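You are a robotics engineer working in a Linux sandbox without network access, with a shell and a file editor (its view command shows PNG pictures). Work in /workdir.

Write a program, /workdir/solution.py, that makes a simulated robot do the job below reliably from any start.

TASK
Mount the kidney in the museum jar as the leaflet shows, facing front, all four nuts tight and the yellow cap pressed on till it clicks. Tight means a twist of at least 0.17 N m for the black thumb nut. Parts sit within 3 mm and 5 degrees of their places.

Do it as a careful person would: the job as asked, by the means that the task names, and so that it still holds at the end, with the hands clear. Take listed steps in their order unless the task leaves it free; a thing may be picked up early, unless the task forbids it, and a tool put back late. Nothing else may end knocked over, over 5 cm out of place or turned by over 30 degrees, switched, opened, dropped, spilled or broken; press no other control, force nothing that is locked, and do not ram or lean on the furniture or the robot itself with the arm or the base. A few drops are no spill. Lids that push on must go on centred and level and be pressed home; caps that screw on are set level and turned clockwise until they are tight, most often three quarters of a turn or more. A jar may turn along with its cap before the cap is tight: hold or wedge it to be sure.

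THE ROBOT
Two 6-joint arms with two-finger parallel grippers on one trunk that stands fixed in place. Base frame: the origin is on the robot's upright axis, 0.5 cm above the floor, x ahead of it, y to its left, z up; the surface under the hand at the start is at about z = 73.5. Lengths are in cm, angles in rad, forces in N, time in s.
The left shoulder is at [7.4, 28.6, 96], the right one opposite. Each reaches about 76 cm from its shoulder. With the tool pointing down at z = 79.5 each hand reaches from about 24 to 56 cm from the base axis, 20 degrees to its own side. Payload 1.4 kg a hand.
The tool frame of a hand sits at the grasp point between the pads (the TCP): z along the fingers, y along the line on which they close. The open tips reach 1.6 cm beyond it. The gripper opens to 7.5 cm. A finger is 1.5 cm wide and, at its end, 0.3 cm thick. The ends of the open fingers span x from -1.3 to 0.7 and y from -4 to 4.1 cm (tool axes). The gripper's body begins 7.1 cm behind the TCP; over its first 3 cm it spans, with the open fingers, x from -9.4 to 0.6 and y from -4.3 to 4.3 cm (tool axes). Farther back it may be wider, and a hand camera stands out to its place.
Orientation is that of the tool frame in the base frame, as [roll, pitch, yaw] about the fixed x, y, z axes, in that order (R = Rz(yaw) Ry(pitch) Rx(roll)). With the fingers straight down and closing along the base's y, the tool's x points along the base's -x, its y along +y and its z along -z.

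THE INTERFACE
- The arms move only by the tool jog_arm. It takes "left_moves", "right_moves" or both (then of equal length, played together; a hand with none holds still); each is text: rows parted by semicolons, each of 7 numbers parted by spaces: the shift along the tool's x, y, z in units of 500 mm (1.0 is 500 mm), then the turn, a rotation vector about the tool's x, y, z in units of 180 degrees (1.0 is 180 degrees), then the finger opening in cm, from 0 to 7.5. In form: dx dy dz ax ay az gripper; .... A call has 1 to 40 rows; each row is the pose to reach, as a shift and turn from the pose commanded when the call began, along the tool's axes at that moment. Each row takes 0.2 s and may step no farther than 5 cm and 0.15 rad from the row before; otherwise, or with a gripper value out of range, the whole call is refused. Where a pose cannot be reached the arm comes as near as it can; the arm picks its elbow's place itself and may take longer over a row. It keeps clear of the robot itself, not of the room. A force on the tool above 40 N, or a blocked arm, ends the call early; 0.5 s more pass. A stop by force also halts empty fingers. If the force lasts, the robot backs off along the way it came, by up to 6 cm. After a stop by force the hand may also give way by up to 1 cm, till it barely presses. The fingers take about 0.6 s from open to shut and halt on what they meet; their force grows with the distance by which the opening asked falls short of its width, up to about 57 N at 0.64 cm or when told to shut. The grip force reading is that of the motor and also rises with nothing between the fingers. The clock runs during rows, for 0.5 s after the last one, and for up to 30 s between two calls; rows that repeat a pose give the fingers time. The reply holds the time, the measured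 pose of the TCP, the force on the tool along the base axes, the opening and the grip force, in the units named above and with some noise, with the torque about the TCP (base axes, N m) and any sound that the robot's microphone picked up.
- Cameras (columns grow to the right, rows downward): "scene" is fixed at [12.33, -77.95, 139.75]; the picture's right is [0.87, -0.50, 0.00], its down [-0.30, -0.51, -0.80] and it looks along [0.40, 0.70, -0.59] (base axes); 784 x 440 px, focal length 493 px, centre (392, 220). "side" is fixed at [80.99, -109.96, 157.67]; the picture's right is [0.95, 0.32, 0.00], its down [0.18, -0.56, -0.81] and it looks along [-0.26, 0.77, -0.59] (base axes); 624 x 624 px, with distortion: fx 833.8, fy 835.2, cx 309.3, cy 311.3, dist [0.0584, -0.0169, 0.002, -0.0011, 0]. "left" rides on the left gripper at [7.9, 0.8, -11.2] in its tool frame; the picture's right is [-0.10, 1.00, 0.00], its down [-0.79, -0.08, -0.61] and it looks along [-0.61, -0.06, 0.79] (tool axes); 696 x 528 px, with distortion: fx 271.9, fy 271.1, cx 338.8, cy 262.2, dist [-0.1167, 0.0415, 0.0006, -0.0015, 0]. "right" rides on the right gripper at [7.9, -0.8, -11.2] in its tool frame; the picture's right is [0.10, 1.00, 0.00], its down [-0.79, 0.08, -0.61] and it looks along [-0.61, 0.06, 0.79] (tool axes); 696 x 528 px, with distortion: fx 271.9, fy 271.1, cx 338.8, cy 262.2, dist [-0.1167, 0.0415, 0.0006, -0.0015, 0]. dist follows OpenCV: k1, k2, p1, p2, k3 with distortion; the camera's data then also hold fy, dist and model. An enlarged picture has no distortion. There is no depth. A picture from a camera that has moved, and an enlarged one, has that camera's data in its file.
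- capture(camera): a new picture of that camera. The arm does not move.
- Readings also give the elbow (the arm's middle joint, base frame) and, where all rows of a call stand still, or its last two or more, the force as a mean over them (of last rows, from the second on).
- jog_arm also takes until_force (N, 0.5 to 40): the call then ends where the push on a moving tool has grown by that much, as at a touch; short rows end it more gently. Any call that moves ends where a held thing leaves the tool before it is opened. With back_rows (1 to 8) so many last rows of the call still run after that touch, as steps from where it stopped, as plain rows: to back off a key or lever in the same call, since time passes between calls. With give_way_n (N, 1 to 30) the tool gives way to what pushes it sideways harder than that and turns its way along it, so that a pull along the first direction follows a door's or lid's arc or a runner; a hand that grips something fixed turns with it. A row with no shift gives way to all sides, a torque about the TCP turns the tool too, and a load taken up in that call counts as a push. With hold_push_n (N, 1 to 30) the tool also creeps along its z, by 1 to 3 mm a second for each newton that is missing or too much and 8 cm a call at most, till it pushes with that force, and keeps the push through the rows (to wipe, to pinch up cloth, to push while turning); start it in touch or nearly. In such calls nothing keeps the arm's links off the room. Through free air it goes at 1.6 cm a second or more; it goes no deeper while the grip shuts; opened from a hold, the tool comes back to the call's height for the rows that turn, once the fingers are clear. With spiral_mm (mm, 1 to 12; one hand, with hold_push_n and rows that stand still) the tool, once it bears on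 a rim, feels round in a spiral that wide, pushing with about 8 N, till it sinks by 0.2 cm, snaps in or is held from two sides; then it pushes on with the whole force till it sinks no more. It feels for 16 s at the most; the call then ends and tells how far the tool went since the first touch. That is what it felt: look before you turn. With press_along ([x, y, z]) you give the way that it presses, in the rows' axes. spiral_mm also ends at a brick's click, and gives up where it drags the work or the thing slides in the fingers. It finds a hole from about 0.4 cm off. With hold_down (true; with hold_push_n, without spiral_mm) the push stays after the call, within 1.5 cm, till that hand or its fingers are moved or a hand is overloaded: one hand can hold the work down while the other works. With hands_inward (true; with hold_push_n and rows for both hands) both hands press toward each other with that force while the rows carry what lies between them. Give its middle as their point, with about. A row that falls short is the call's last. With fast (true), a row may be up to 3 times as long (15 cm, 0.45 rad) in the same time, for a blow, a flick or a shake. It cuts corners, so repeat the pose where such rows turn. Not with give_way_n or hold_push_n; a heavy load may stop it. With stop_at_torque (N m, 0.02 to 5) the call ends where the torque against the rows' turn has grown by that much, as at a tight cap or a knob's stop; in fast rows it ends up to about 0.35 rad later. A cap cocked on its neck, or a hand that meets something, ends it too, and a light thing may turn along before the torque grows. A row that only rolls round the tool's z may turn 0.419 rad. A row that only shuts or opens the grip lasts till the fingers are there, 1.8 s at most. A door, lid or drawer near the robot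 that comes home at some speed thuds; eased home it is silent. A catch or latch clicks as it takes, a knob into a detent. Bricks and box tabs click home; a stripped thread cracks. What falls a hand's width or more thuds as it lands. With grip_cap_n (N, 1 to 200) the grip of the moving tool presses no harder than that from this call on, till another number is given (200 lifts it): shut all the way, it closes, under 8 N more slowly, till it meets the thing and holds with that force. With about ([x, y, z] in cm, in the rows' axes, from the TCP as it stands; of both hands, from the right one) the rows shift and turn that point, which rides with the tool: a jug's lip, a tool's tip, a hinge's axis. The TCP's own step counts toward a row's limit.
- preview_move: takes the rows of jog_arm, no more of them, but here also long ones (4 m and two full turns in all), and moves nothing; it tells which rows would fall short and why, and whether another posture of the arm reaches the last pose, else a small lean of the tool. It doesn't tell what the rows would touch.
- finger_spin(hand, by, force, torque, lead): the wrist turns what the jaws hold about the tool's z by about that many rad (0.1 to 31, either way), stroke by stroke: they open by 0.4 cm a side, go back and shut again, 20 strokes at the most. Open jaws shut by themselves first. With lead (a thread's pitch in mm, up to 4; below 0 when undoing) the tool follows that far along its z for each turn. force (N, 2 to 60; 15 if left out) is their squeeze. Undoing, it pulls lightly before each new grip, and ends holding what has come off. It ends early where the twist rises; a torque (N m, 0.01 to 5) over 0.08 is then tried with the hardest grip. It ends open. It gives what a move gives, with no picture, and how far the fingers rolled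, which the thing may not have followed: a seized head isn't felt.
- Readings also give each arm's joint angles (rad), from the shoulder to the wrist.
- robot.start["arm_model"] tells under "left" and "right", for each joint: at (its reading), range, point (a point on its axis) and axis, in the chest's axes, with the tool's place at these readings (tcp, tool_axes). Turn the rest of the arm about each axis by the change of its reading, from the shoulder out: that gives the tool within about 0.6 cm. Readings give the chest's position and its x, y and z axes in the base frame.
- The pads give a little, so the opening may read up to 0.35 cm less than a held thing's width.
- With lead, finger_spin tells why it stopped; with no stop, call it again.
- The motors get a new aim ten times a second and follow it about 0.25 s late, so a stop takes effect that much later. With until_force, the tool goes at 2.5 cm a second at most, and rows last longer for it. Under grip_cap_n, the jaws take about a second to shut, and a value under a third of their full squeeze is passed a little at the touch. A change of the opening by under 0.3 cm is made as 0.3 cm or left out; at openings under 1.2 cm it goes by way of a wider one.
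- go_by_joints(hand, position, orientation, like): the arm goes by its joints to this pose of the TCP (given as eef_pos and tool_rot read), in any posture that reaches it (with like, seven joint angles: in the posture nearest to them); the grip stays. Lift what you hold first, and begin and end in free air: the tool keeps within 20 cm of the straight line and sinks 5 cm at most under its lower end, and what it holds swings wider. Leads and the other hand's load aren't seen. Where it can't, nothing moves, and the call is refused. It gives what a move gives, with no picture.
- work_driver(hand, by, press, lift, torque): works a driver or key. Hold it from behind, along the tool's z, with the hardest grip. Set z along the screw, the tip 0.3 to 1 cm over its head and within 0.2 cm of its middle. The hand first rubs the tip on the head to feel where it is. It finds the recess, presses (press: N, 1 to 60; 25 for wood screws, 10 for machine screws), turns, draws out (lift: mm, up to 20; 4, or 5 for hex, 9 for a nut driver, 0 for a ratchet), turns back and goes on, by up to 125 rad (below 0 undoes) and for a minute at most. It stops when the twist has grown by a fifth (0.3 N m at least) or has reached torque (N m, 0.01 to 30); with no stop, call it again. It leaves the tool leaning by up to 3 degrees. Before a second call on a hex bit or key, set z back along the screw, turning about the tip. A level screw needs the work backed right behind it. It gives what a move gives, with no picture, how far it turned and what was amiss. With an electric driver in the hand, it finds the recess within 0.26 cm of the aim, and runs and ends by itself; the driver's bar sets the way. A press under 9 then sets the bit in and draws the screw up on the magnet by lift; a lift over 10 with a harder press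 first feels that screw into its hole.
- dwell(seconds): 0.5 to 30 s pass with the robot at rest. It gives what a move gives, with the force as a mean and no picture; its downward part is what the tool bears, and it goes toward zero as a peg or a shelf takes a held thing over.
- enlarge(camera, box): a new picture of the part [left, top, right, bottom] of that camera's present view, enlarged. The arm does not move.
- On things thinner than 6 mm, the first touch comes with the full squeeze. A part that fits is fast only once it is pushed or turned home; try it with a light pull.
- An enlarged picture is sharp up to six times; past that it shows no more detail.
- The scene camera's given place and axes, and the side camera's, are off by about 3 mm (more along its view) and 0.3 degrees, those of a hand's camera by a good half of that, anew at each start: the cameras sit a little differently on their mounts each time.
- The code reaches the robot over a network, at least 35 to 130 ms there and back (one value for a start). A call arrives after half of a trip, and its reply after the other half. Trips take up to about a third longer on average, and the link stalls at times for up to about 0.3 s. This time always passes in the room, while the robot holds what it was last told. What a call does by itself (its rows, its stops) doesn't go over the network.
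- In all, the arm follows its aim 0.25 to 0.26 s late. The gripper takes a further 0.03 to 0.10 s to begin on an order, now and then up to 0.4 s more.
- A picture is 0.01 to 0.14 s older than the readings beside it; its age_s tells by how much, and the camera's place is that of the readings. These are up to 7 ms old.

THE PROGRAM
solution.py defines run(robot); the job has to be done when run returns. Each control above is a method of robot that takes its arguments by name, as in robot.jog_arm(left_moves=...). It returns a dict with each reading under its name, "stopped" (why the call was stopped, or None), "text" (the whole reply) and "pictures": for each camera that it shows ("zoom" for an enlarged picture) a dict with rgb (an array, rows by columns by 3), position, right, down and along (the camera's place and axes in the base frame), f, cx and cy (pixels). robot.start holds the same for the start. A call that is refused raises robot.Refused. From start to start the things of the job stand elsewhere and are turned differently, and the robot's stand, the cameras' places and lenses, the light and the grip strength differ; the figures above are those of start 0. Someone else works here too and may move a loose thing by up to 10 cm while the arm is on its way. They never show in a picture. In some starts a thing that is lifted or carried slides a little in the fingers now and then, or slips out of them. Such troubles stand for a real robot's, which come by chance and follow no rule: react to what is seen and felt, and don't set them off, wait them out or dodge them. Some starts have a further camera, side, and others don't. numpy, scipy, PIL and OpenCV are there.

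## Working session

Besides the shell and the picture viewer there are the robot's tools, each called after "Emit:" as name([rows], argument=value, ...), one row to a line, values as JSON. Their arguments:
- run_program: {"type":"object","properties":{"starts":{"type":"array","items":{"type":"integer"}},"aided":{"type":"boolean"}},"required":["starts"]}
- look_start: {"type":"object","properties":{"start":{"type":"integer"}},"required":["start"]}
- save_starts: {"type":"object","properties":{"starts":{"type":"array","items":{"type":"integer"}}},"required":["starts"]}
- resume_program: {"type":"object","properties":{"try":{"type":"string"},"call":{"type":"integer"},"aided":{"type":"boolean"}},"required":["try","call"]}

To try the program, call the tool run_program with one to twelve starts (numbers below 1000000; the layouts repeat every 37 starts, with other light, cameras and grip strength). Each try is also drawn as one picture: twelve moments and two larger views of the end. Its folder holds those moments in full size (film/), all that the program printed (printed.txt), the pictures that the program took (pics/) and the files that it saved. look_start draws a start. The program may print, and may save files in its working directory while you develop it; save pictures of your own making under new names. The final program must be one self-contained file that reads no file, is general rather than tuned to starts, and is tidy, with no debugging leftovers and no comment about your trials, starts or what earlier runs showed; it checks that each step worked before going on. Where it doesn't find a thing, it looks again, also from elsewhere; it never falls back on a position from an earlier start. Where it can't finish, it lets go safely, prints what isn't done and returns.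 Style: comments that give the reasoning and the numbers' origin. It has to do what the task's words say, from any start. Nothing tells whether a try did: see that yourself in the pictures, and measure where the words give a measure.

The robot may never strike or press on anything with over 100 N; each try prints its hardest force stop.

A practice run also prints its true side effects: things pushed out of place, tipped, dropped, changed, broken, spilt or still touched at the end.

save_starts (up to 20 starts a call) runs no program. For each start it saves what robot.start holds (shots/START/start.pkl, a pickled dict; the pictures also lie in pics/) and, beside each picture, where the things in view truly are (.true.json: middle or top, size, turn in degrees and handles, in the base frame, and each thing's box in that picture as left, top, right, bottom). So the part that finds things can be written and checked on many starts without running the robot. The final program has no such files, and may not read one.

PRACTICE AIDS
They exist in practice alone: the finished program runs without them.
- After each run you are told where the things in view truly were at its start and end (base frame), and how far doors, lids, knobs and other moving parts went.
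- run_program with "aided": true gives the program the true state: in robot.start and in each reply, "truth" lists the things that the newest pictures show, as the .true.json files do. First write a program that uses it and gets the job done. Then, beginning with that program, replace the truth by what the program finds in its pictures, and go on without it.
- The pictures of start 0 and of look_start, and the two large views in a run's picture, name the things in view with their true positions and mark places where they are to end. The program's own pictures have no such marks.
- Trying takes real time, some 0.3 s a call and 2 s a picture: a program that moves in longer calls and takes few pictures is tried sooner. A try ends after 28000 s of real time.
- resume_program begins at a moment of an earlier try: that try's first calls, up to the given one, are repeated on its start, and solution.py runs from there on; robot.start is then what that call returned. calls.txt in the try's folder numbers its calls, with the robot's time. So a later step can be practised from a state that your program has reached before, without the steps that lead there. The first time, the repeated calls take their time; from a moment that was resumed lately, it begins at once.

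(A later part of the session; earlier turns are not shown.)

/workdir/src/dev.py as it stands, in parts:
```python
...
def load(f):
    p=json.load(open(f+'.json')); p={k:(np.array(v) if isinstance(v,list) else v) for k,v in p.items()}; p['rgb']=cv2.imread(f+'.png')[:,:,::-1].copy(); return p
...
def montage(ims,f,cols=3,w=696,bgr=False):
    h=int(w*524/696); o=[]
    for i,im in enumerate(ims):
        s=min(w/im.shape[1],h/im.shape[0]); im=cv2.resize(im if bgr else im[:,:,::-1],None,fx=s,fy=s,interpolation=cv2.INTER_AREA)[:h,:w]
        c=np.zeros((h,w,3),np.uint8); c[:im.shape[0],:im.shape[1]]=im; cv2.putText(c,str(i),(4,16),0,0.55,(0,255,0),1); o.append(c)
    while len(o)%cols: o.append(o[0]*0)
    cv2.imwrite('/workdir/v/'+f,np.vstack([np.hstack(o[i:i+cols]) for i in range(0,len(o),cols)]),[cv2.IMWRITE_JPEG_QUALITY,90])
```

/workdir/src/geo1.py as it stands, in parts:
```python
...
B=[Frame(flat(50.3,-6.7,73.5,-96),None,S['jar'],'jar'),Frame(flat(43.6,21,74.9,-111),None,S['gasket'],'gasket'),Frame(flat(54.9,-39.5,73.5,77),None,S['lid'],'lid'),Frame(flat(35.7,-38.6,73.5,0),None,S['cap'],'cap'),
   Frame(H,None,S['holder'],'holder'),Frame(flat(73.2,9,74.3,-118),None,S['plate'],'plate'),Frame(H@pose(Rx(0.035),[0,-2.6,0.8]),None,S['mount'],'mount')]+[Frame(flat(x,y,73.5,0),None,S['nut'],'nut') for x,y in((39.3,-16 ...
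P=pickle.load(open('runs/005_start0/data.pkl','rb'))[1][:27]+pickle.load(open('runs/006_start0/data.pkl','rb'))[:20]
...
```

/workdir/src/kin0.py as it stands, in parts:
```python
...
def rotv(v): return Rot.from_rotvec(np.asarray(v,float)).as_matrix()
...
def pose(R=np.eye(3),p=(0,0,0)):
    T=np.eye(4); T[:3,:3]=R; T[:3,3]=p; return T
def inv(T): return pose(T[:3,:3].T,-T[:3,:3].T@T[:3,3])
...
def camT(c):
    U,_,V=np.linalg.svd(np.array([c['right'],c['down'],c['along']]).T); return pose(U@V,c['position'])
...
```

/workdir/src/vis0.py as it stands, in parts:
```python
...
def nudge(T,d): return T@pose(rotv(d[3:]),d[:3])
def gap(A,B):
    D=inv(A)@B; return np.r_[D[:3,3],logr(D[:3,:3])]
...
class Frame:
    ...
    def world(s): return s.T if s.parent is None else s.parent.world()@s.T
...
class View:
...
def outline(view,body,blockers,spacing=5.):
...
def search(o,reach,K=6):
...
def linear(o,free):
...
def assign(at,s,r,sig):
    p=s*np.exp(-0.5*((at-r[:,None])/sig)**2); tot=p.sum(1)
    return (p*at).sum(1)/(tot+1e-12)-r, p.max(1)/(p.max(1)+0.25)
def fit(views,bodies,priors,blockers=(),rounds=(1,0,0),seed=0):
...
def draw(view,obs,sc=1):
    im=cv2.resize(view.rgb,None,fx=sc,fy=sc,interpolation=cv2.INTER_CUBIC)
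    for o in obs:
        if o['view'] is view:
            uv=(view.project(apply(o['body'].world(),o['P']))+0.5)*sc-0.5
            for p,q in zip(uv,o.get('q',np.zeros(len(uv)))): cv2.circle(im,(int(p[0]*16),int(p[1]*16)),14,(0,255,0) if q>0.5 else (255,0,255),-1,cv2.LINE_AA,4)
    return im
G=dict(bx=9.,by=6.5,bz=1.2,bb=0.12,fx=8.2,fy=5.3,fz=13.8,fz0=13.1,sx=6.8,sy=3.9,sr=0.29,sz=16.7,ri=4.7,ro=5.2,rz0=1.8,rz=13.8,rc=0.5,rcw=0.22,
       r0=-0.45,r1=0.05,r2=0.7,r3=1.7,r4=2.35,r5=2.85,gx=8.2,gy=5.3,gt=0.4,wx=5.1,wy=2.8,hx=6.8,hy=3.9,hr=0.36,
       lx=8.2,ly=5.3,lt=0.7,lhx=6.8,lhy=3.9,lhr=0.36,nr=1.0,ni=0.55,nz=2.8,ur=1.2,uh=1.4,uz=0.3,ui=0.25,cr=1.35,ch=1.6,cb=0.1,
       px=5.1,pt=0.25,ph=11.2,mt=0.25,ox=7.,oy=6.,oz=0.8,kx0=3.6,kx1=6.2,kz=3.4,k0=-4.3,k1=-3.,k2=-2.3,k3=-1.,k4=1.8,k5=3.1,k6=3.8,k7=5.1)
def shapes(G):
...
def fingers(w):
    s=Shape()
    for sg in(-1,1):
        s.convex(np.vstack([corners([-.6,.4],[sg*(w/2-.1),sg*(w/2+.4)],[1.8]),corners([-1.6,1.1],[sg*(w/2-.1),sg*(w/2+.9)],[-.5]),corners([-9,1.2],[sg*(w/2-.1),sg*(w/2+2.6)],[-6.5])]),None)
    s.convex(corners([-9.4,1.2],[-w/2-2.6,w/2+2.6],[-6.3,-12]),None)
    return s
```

View /workdir/v/a.jpg

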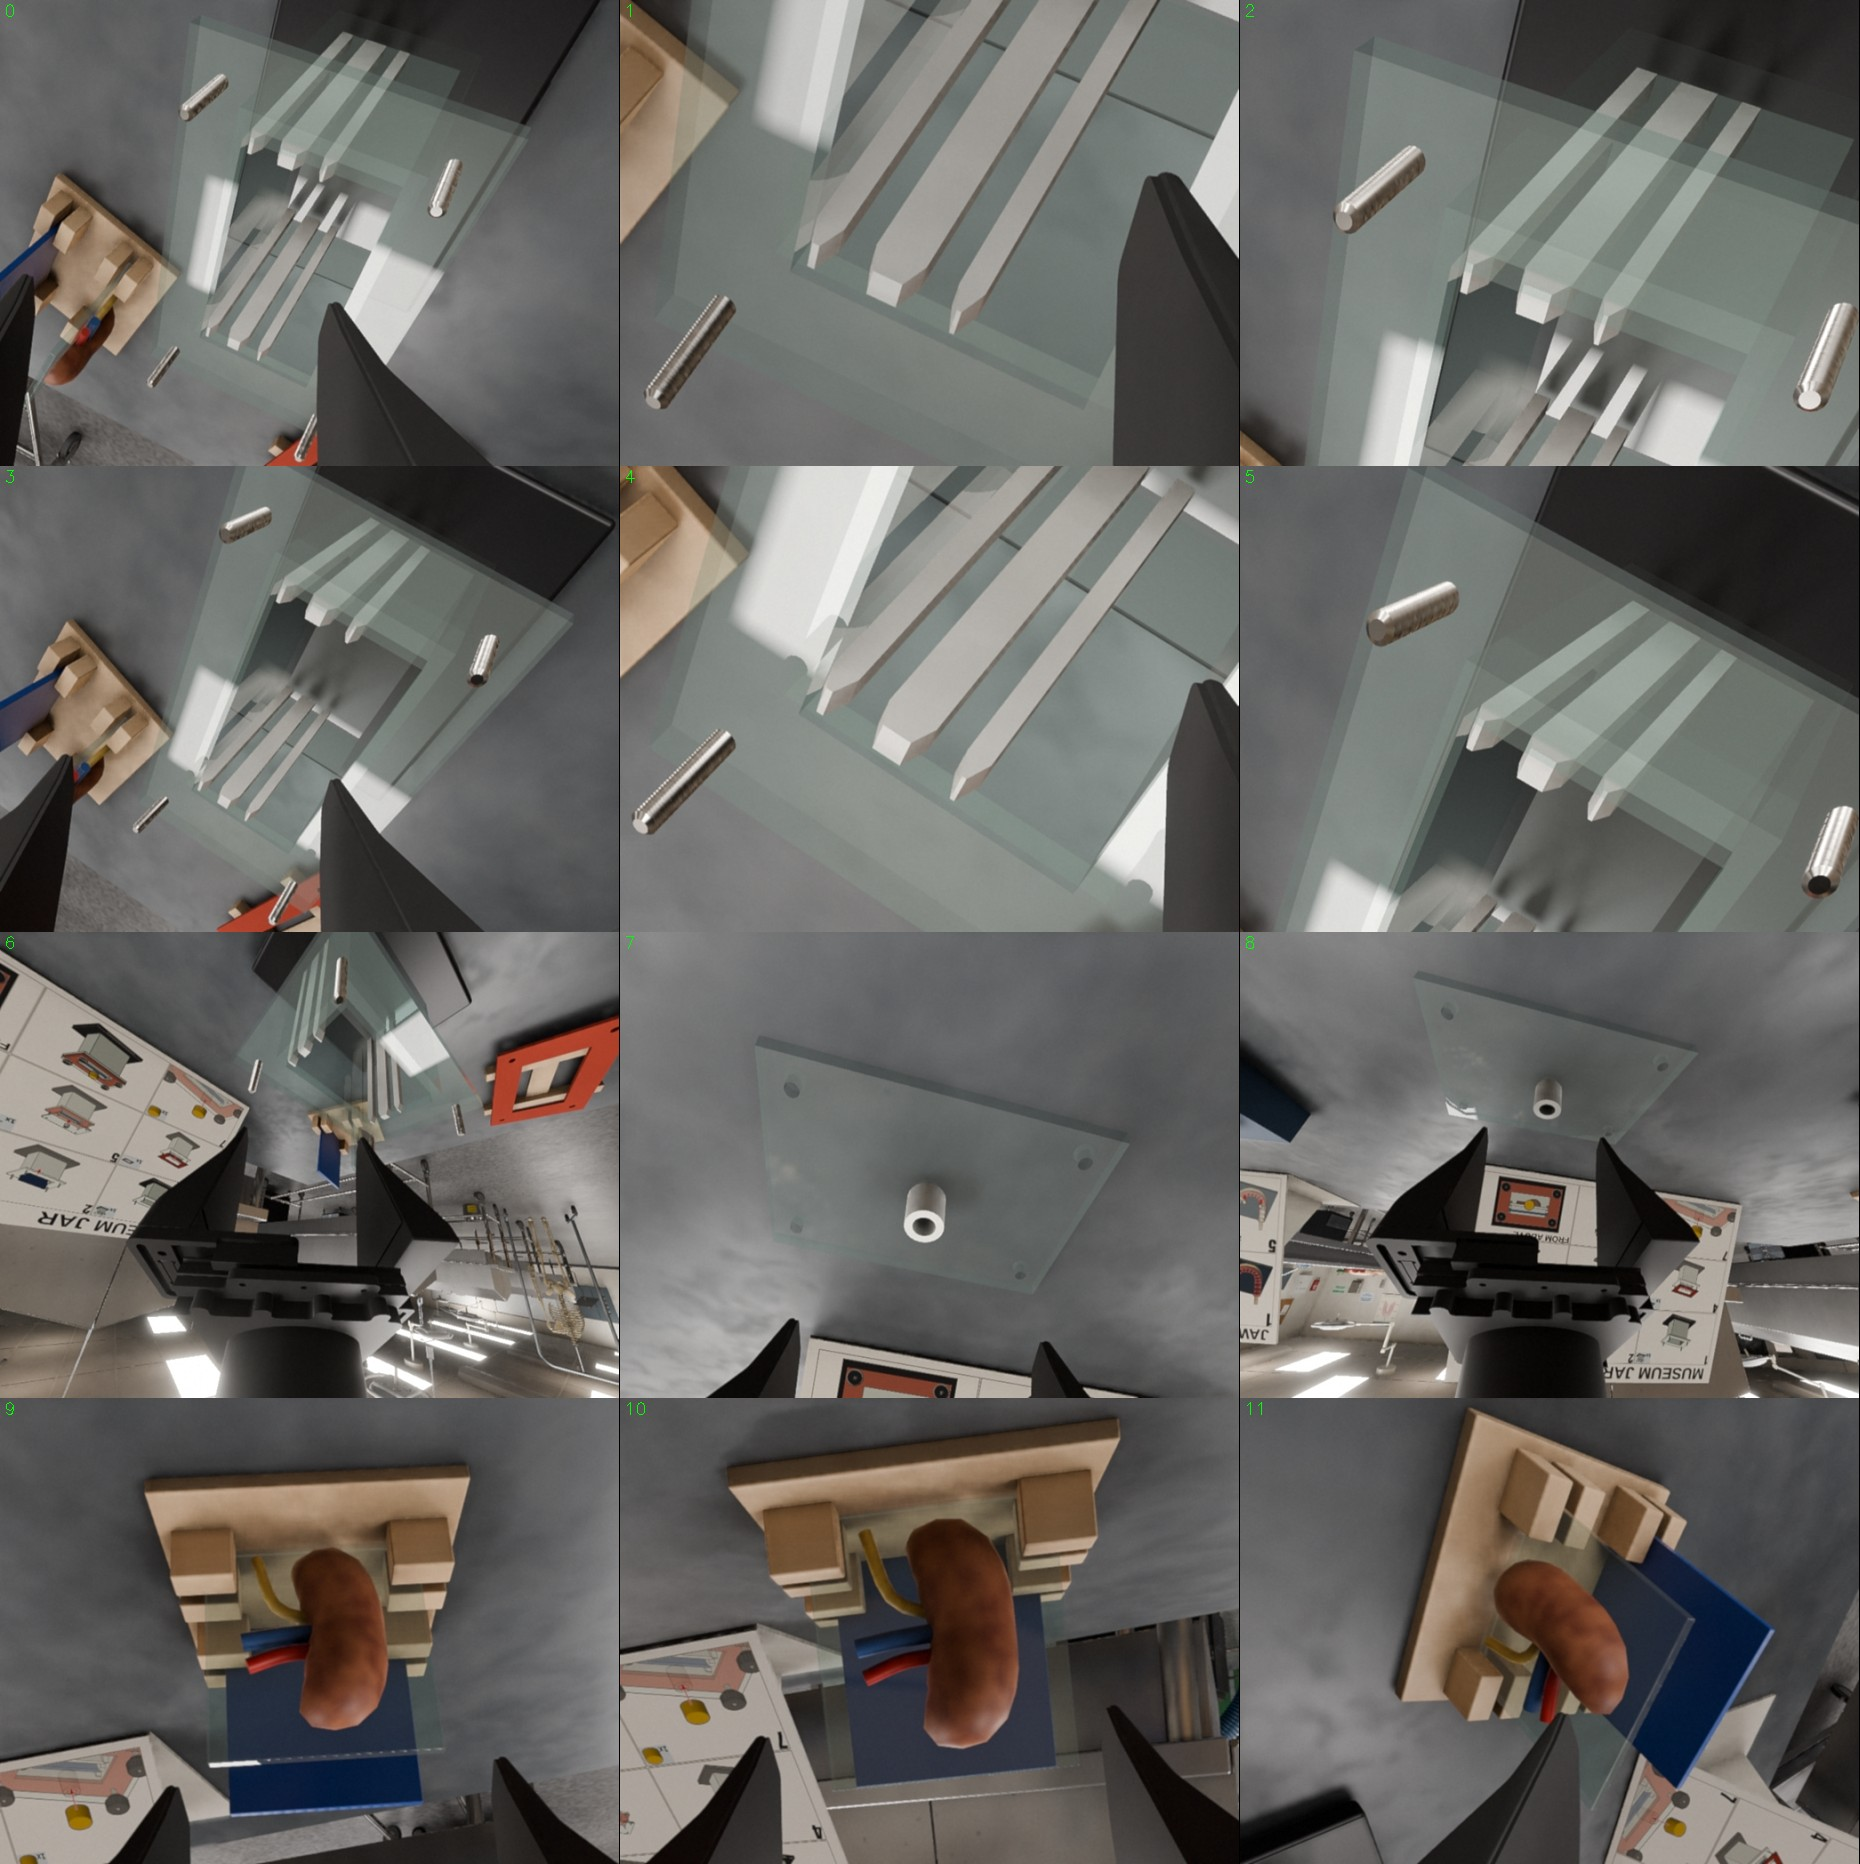

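```bash
cd /workdir; rm v/a.jpg; python src/geo1.py
```

```text
0 scene 0.29 [ 0.06 -0.   -0.8 ] [-0.07 -0.08 -0.27] 0.7
1 scene 0.32 [-0.13  0.13 -0.48] [-0.19 -0.04 -0.35] 0.7
2 scene 0.30 [ 0.18  0.44 -0.38] [-0.46 -0.37 -0.06] 0.6
3 scene 0.67 [ 0.28  0.65 -0.72] [-0.3  -0.02 -0.32] 0.6
4 scene 0.41 [ 0.4   0.63 -1.  ] [-0.2  -0.09 -0.18] 0.6
5 scene 0.77 [ 0.35  0.55 -0.87] [-0.21 -0.09 -0.17] 0.3
6 side 0.51 [ 0.29 -0.8   0.3 ] [ 0.21 -0.31  0.3 ] 0.7
7 side 0.43 [-0.93 -0.95  0.59] [ 0.12 -0.34 -0.16] 0.7
8 side 0.66 [-0.7   0.21 -0.08] [ 0.08 -0.54  0.09] 0.6
9 side 0.54 [-0.23 -0.   -0.19] [ 0.22 -0.36  0.21] 0.6
10 left 0.56 [-0.36  0.02 -0.24] [-0.58 -1.81 -1.88] 0.7
11 left 0.55 [-0.34 -0.15 -0.1 ] [-0.29 -1.11 -1.78] 0.8
12 left 0.49 [-0.63 -0.38 -0.31] [-0.22 -1.19 -1.93] 0.8
13 left 0.57 [-0.16 -0.07 -0.17] [-0.64 -2.05 -2.09] 0.8
14 left 0.57 [-0.21 -0.16  0.07] [-0.41 -1.72 -1.96] 0.7
15 left 0.58 [-0.26 -0.33 -0.26] [-0.51 -0.99 -1.83] 0.8
16 left 0.62 [-0.35 -0.16 -0.13] [-0.56 -1.9  -2.18] 0.8
17 left 0.62 [-0.47 -0.27 -0.11] [-0.4  -1.2  -1.87] 0.8
18 left 0.48 [-0.39 -0.13  0.26] [-0.07 -3.04 -1.46] 0.7
19 left 0.48 [-0.04  0.21 -0.24] [-0.55 -3.18 -1.77] 0.8
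20 right 0.55 [ 0.39 -0.75 -0.18] [-2.49 -0.43  3.74] 0.8
21 right 0.55 [-0.08 -0.61 -0.6 ] [-1.98 -1.12  3.76] 0.8
22 right 0.58 [ 0.62 -0.45 -0.01] [-1.83 -0.68  3.75] 0.7
23 right 0.17 [-0.04  0.56 -0.63] [-13.37 -17.61  35.01] 0.8
24 right 0.60 [-0.35 -0.5  -0.55] [-0.97 -1.18  3.81] 0.8
25 right 0.60 [ 0.27 -0.64 -0.23] [-2.5  -0.49  3.8 ] 0.8
26 right 0.61 [-0.1  -0.55 -0.56] [-2.11 -0.98  3.76] 0.8
27 right 0.47 [0.72 0.07 0.14] [-2.79 -0.49  3.47] 0.9
28 right 0.36 [ 0.49 -0.61  0.21] [-2.37 -0.78  3.69] 0.8
29 right 0.37 [0.87 0.2  0.45] [-3.4  -0.02  3.52] 0.9
30 right 0.50 [0.72 0.19 0.07] [-2.81 -0.52  3.46] 0.9
31 right 0.38 [0.74 0.38 0.28] [-3.45 -0.26  3.46] 0.9
32 right 0.42 [1.11 0.17 0.91] [-3.24  0.67  3.36] 0.8
33 right 0.49 [ 0.35 -0.5   0.14] [-3.22 -0.23  3.65] 1.0
34 right 0.35 [ 0.16 -0.2  -0.06] [-3.14 -0.48  3.52] 0.9
35 right 0.51 [ 0.5  -0.44  0.11] [-3.29  0.27  3.52] 0.8
36 right 0.57 [ 0.38 -0.55 -0.11] [-2.98 -0.31  3.74] 0.7
37 right 0.56 [-0.3  -0.38 -0.66] [-2.31 -1.24  3.66] 0.6
38 right 0.52 [ 0.17 -0.73 -0.08] [-1.85 -0.23  3.88] 0.7
39 right 0.70 [-0.02 -0.42 -0.01] [-1.58  1.29  3.7 ] 0.6
40 right 0.70 [-0.09 -0.35  0.02] [-1.75  1.21  3.61] 0.6
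41 right 0.77 [0.03 0.32 0.05] [-0.68  0.73  0.3 ] 0.3
42 left 0.57 [-0.58  0.5  -0.31] [-1.42 -2.15 -1.63] 0.7
43 left 0.70 [-0.37 -0.34  0.05] [-0.02 -1.79 -1.29] 0.6
44 left 0.50 [-0.29  0.49 -0.33] [-0.1  -2.36 -2.67] 0.8
45 left 0.54 [-0.14  0.68  0.45] [ 0.82 -1.68 -2.69] 0.7
46 left 0.44 [-0.4   0.4   0.03] [ 0.01 -2.86 -1.85] 0.8
```

```bash
cd /workdir; cat > src/geo2.py <<'E'
from geo1 import *
Ts=pickle.load(open('v/Ts.pkl','rb'))
P[23]['x']=1; Ts[23]=pose(rotv(np.radians([-2,-.7,3.7])))@camT(P[23]); Ts[23][:3,3]=P[23]['position']+[0.2,-.6,-.3]
V=[];cams=[];BL=[]
for i,p in enumerate(P):
    if i and np.abs(p['position']-P[i-1]['position']).max()<0.1: F=cams[-1]
    else: F=Frame(Ts[i]); cams.append(F)
    v=View(p,F); V.append(v); BL.append([Frame(inv(camT(p))@p['read'][p['cam']],F,fingers(7.5))] if p['cam'] in('left','right') else [])
fit([V[23]],B,{V[23].frame:(0.3,0.015)},BL[23],(1,.4,0,0))
use=[i for i in range(len(P)) if i!=41]
names=[k for k in G if k not in('gx','gy')]
free=cams+B
rng=np.random.default_rng(0)
def match(S0,S1):
    A=np.array(S0.seg)[:,:6];Bm=np.array(S1.seg)[:,:6]
    from scipy.spatial import cKDTree
    d,j=cKDTree(Bm).query(A); D=Bm[j]-A; D[d>0.01]=0; return D
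for rd,(reach,sig) in enumerate([(14,5),(12,4),(10,3),(8,2),(6,1.5),(6,1.2),(5,1),(5,1),(5,1)]):
    S=shapes(G)
    for b in B: b.shape=S[b.name]
    if rd%3==0:
      D={n:[] for n in S}
      for k in names:
        S2=shapes({**G,k:G[k]+1e-3})
        for n in S: D[n].append(match(S[n],S2[n])/1e-3)
      D={n:np.array(d) for n,d in D.items()}
    Js=[];obs=[]
    for i in use:
        for b in B:
            o=outline(V[i],b,B+BL[i],7)
            if not len(o['P']): continue
            search(o,reach); r,J=linear(o,free); d=D[b.name][:,o['i']]; dP=d[...,:3]*(1-o['t'][:,None])+d[...,3:]*o['t'][:,None]
            hand=P[i]['cam'] in('left','right')
            Js.append(np.c_[J,np.einsum('knc,nc->nk',dP,o['g']@b.world()[:3,:3]),o['n'],((o['uv']-V[i].c)*o['n']).sum(1)*(P[i]['cam']=='left'),((o['uv']-V[i].c)*o['n']).sum(1)*(P[i]['cam']=='right'),((o['uv']-V[i].c)*o['n'])[:,1]*hand].astype(np.float32)); obs.append(o)
    J=np.vstack(Js); del Js; at,s,w=(np.concatenate([o[k] for o in obs]) for k in('at','s','w'))
    sd=np.concatenate([[1,1,1,.05,.05,.05]]*len(cams)+[{'jar':[1e-5]*6,'gasket':[.3,.3,.1,1e-5,1e-5,.02],'plate':[.3,.3,.1,.05,1e-5,.02],'mount':[.3,.3,.1,.05,1e-5,.02]}.get(b.name,[.3,.3,1e-5,1e-5,1e-5,.02]) for b in B]+[[0.1]*len(names),[.3,.3,.003,.003,.003]])
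    J=J*sd; x=np.zeros(len(sd))
    for it in range(10):
        e,q=assign(at,s,J@x,sig); k=q*w/(sig*sig*4); x+=np.linalg.solve(J.T@(J*k[:,None])+np.eye(len(sd)),J.T@(k*e)-x)
    x*=sd
    for i,F in enumerate(free): F.T=nudge(F.T,x[6*i:6*i+6])
    for k,d in zip(names,x[6*len(free):]): G[k]+=d
    G['bb']=max(G['bb'],0.02);G['cb']=max(G['cb'],0.02); G['rcw']=min(G['rcw'],(G['r1']-G['r0'])/2-.01,(G['r5']-G['r4'])/2-.01)
    print(rd,q.mean(),np.sqrt((q*e*e).sum()/q.sum()),x[-5:]*[1,1,1000,1000,1000])
print({k:round(float(v),3) for k,v in G.items()})
for b in B: print(b.name,b.T[:3,3],np.degrees(Rot.from_matrix(b.T[:3,:3]).as_euler('xyz')), gap(B[4].T,b.T) if b.name in('plate','mount') else '')
for o in obs: o['r']=linear(o,[])[0]; o['e'],o['q']=assign(o['at'],o['s'],o['r'],1.0)
pickle.dump((G,[v.frame.T for v in V],[b.T for b in B]),open('v/geo.pkl','wb'))
montage([draw(V[i],obs) for i in(1,7,15,27,28,29,38,39,44)],'a.jpg',3,660)
E
time python src/geo2.py
```

```text
0 0.6941199515735114 1.657128186438952 [-0.09  0.04 -0.7  -0.02  2.06]
1 0.6885090839544665 1.3687843037489518 [-0.07  0.07 -0.9   0.3   3.16]
2 0.6758106420141264 1.1228837306084736 [-0.12  0.08 -0.44 -0.33  3.46]
3 0.6552726773987068 0.8965682155272813 [-0.01  0.2   0.27 -0.73  2.71]
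4 0.6351224770893524 0.7514384023435733 [-0.05  0.3   0.85  0.55  1.48]
5 0.6085657180068719 0.6727725990507668 [-0.11  0.25  2.67  0.72  1.81]
6 0.593801052256799 0.6131846899607531 [-0.11  0.25  3.64  0.22  1.72]
7 0.5916359975708173 0.6176346684315596 [-0.12  0.26  4.48 -0.06  1.82]
8 0.595582428780286 0.6134125836800443 [-0.11  0.28  3.9   0.16  1.72]
{'bx': 8.851, 'by': 6.384, 'bz': 1.59, 'bb': 0.136, 'fx': 8.139, 'fy': 5.373, 'fz': 13.916, 'fz0': 13.109, 'sx': 6.701, 'sy': 3.883, 'sr': 0.16, 'sz': 16.561, 'ri': 4.966, 'ro': 4.985, 'rz0': 1.548, 'rz': 13.79, 'rc': 1.212, 'rcw': 0.237, 'r0': -0.302, 'r1': 0.192, 'r2': 0.839, 'r3': 1.821, 'r4': 2.469, 'r5': 3.008, 'gx': 8.2, 'gy': 5.3, 'gt': 0.364, 'wx': 5.167, 'wy': 2.805, 'hx': 6.788, 'hy': 3.908, 'hr': 0.288, 'lx': 7.959, 'ly': 5.307, 'lt': 0.759, 'lhx': 6.579, 'lhy': 3.918, 'lhr': 0.313, 'nr': 1.099, 'ni': 0.543, 'nz': 2.528, 'ur': 1.227, 'uh': 1.291, 'uz': 0.358, 'ui': 0.265, 'cr': 1.356, 'ch': 1.509, 'cb': 0.027, 'px': 5.09, 'pt': 0.225, 'ph': 11.107, 'mt': 0.006, 'ox': 7.001, 'oy': 5.975, 'oz': 0.669, 'kx0': 3.624, 'kx1': 6.371, 'kz': 3.286, 'k0': -4.0, 'k1': -2.728, 'k2': -2.072, 'k3': -0.835, 'k4': 1.993, 'k5': 3.264, 'k6': 3.925, 'k7': 5.149}
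jar [50.3 -6.7 73.5] [ -0.   0. -96.] 
gasket [43.79 21.   74.8 ] [  -0.      0.   -111.59] 
lid [ 54.87 -39.33  73.5 ] [-0.    0.   76.82] 
cap [ 35.6  -38.59  73.5 ] [ 0.    0.   -0.05] 
holder [70.16 10.58 73.5 ] [   0.      0.   -117.72] 
plate [73.33  8.93 74.29] [   0.04    0.   -117.68] [-0.01  3.58  0.79  0.    0.    0.  ]
mount [68.02 11.74 74.21] [   1.72    0.08 -120.3 ] [-0.03 -2.44  0.71  0.03  0.   -0.04]
nut [ 39.34 -16.66  73.5 ] [-0.    0.   -0.37] 
nut [ 35.04 -21.38  73.5 ] [-0.   0.   0.6] 
nut [ 45.54 -18.91  73.5 ] [-0.    0.    0.04] 
nut [ 44.49 -24.37  73.5 ] [-0.    0.    0.76] 
real	0m28.935s
user	0m36.032s
sys	0m0.915s
```

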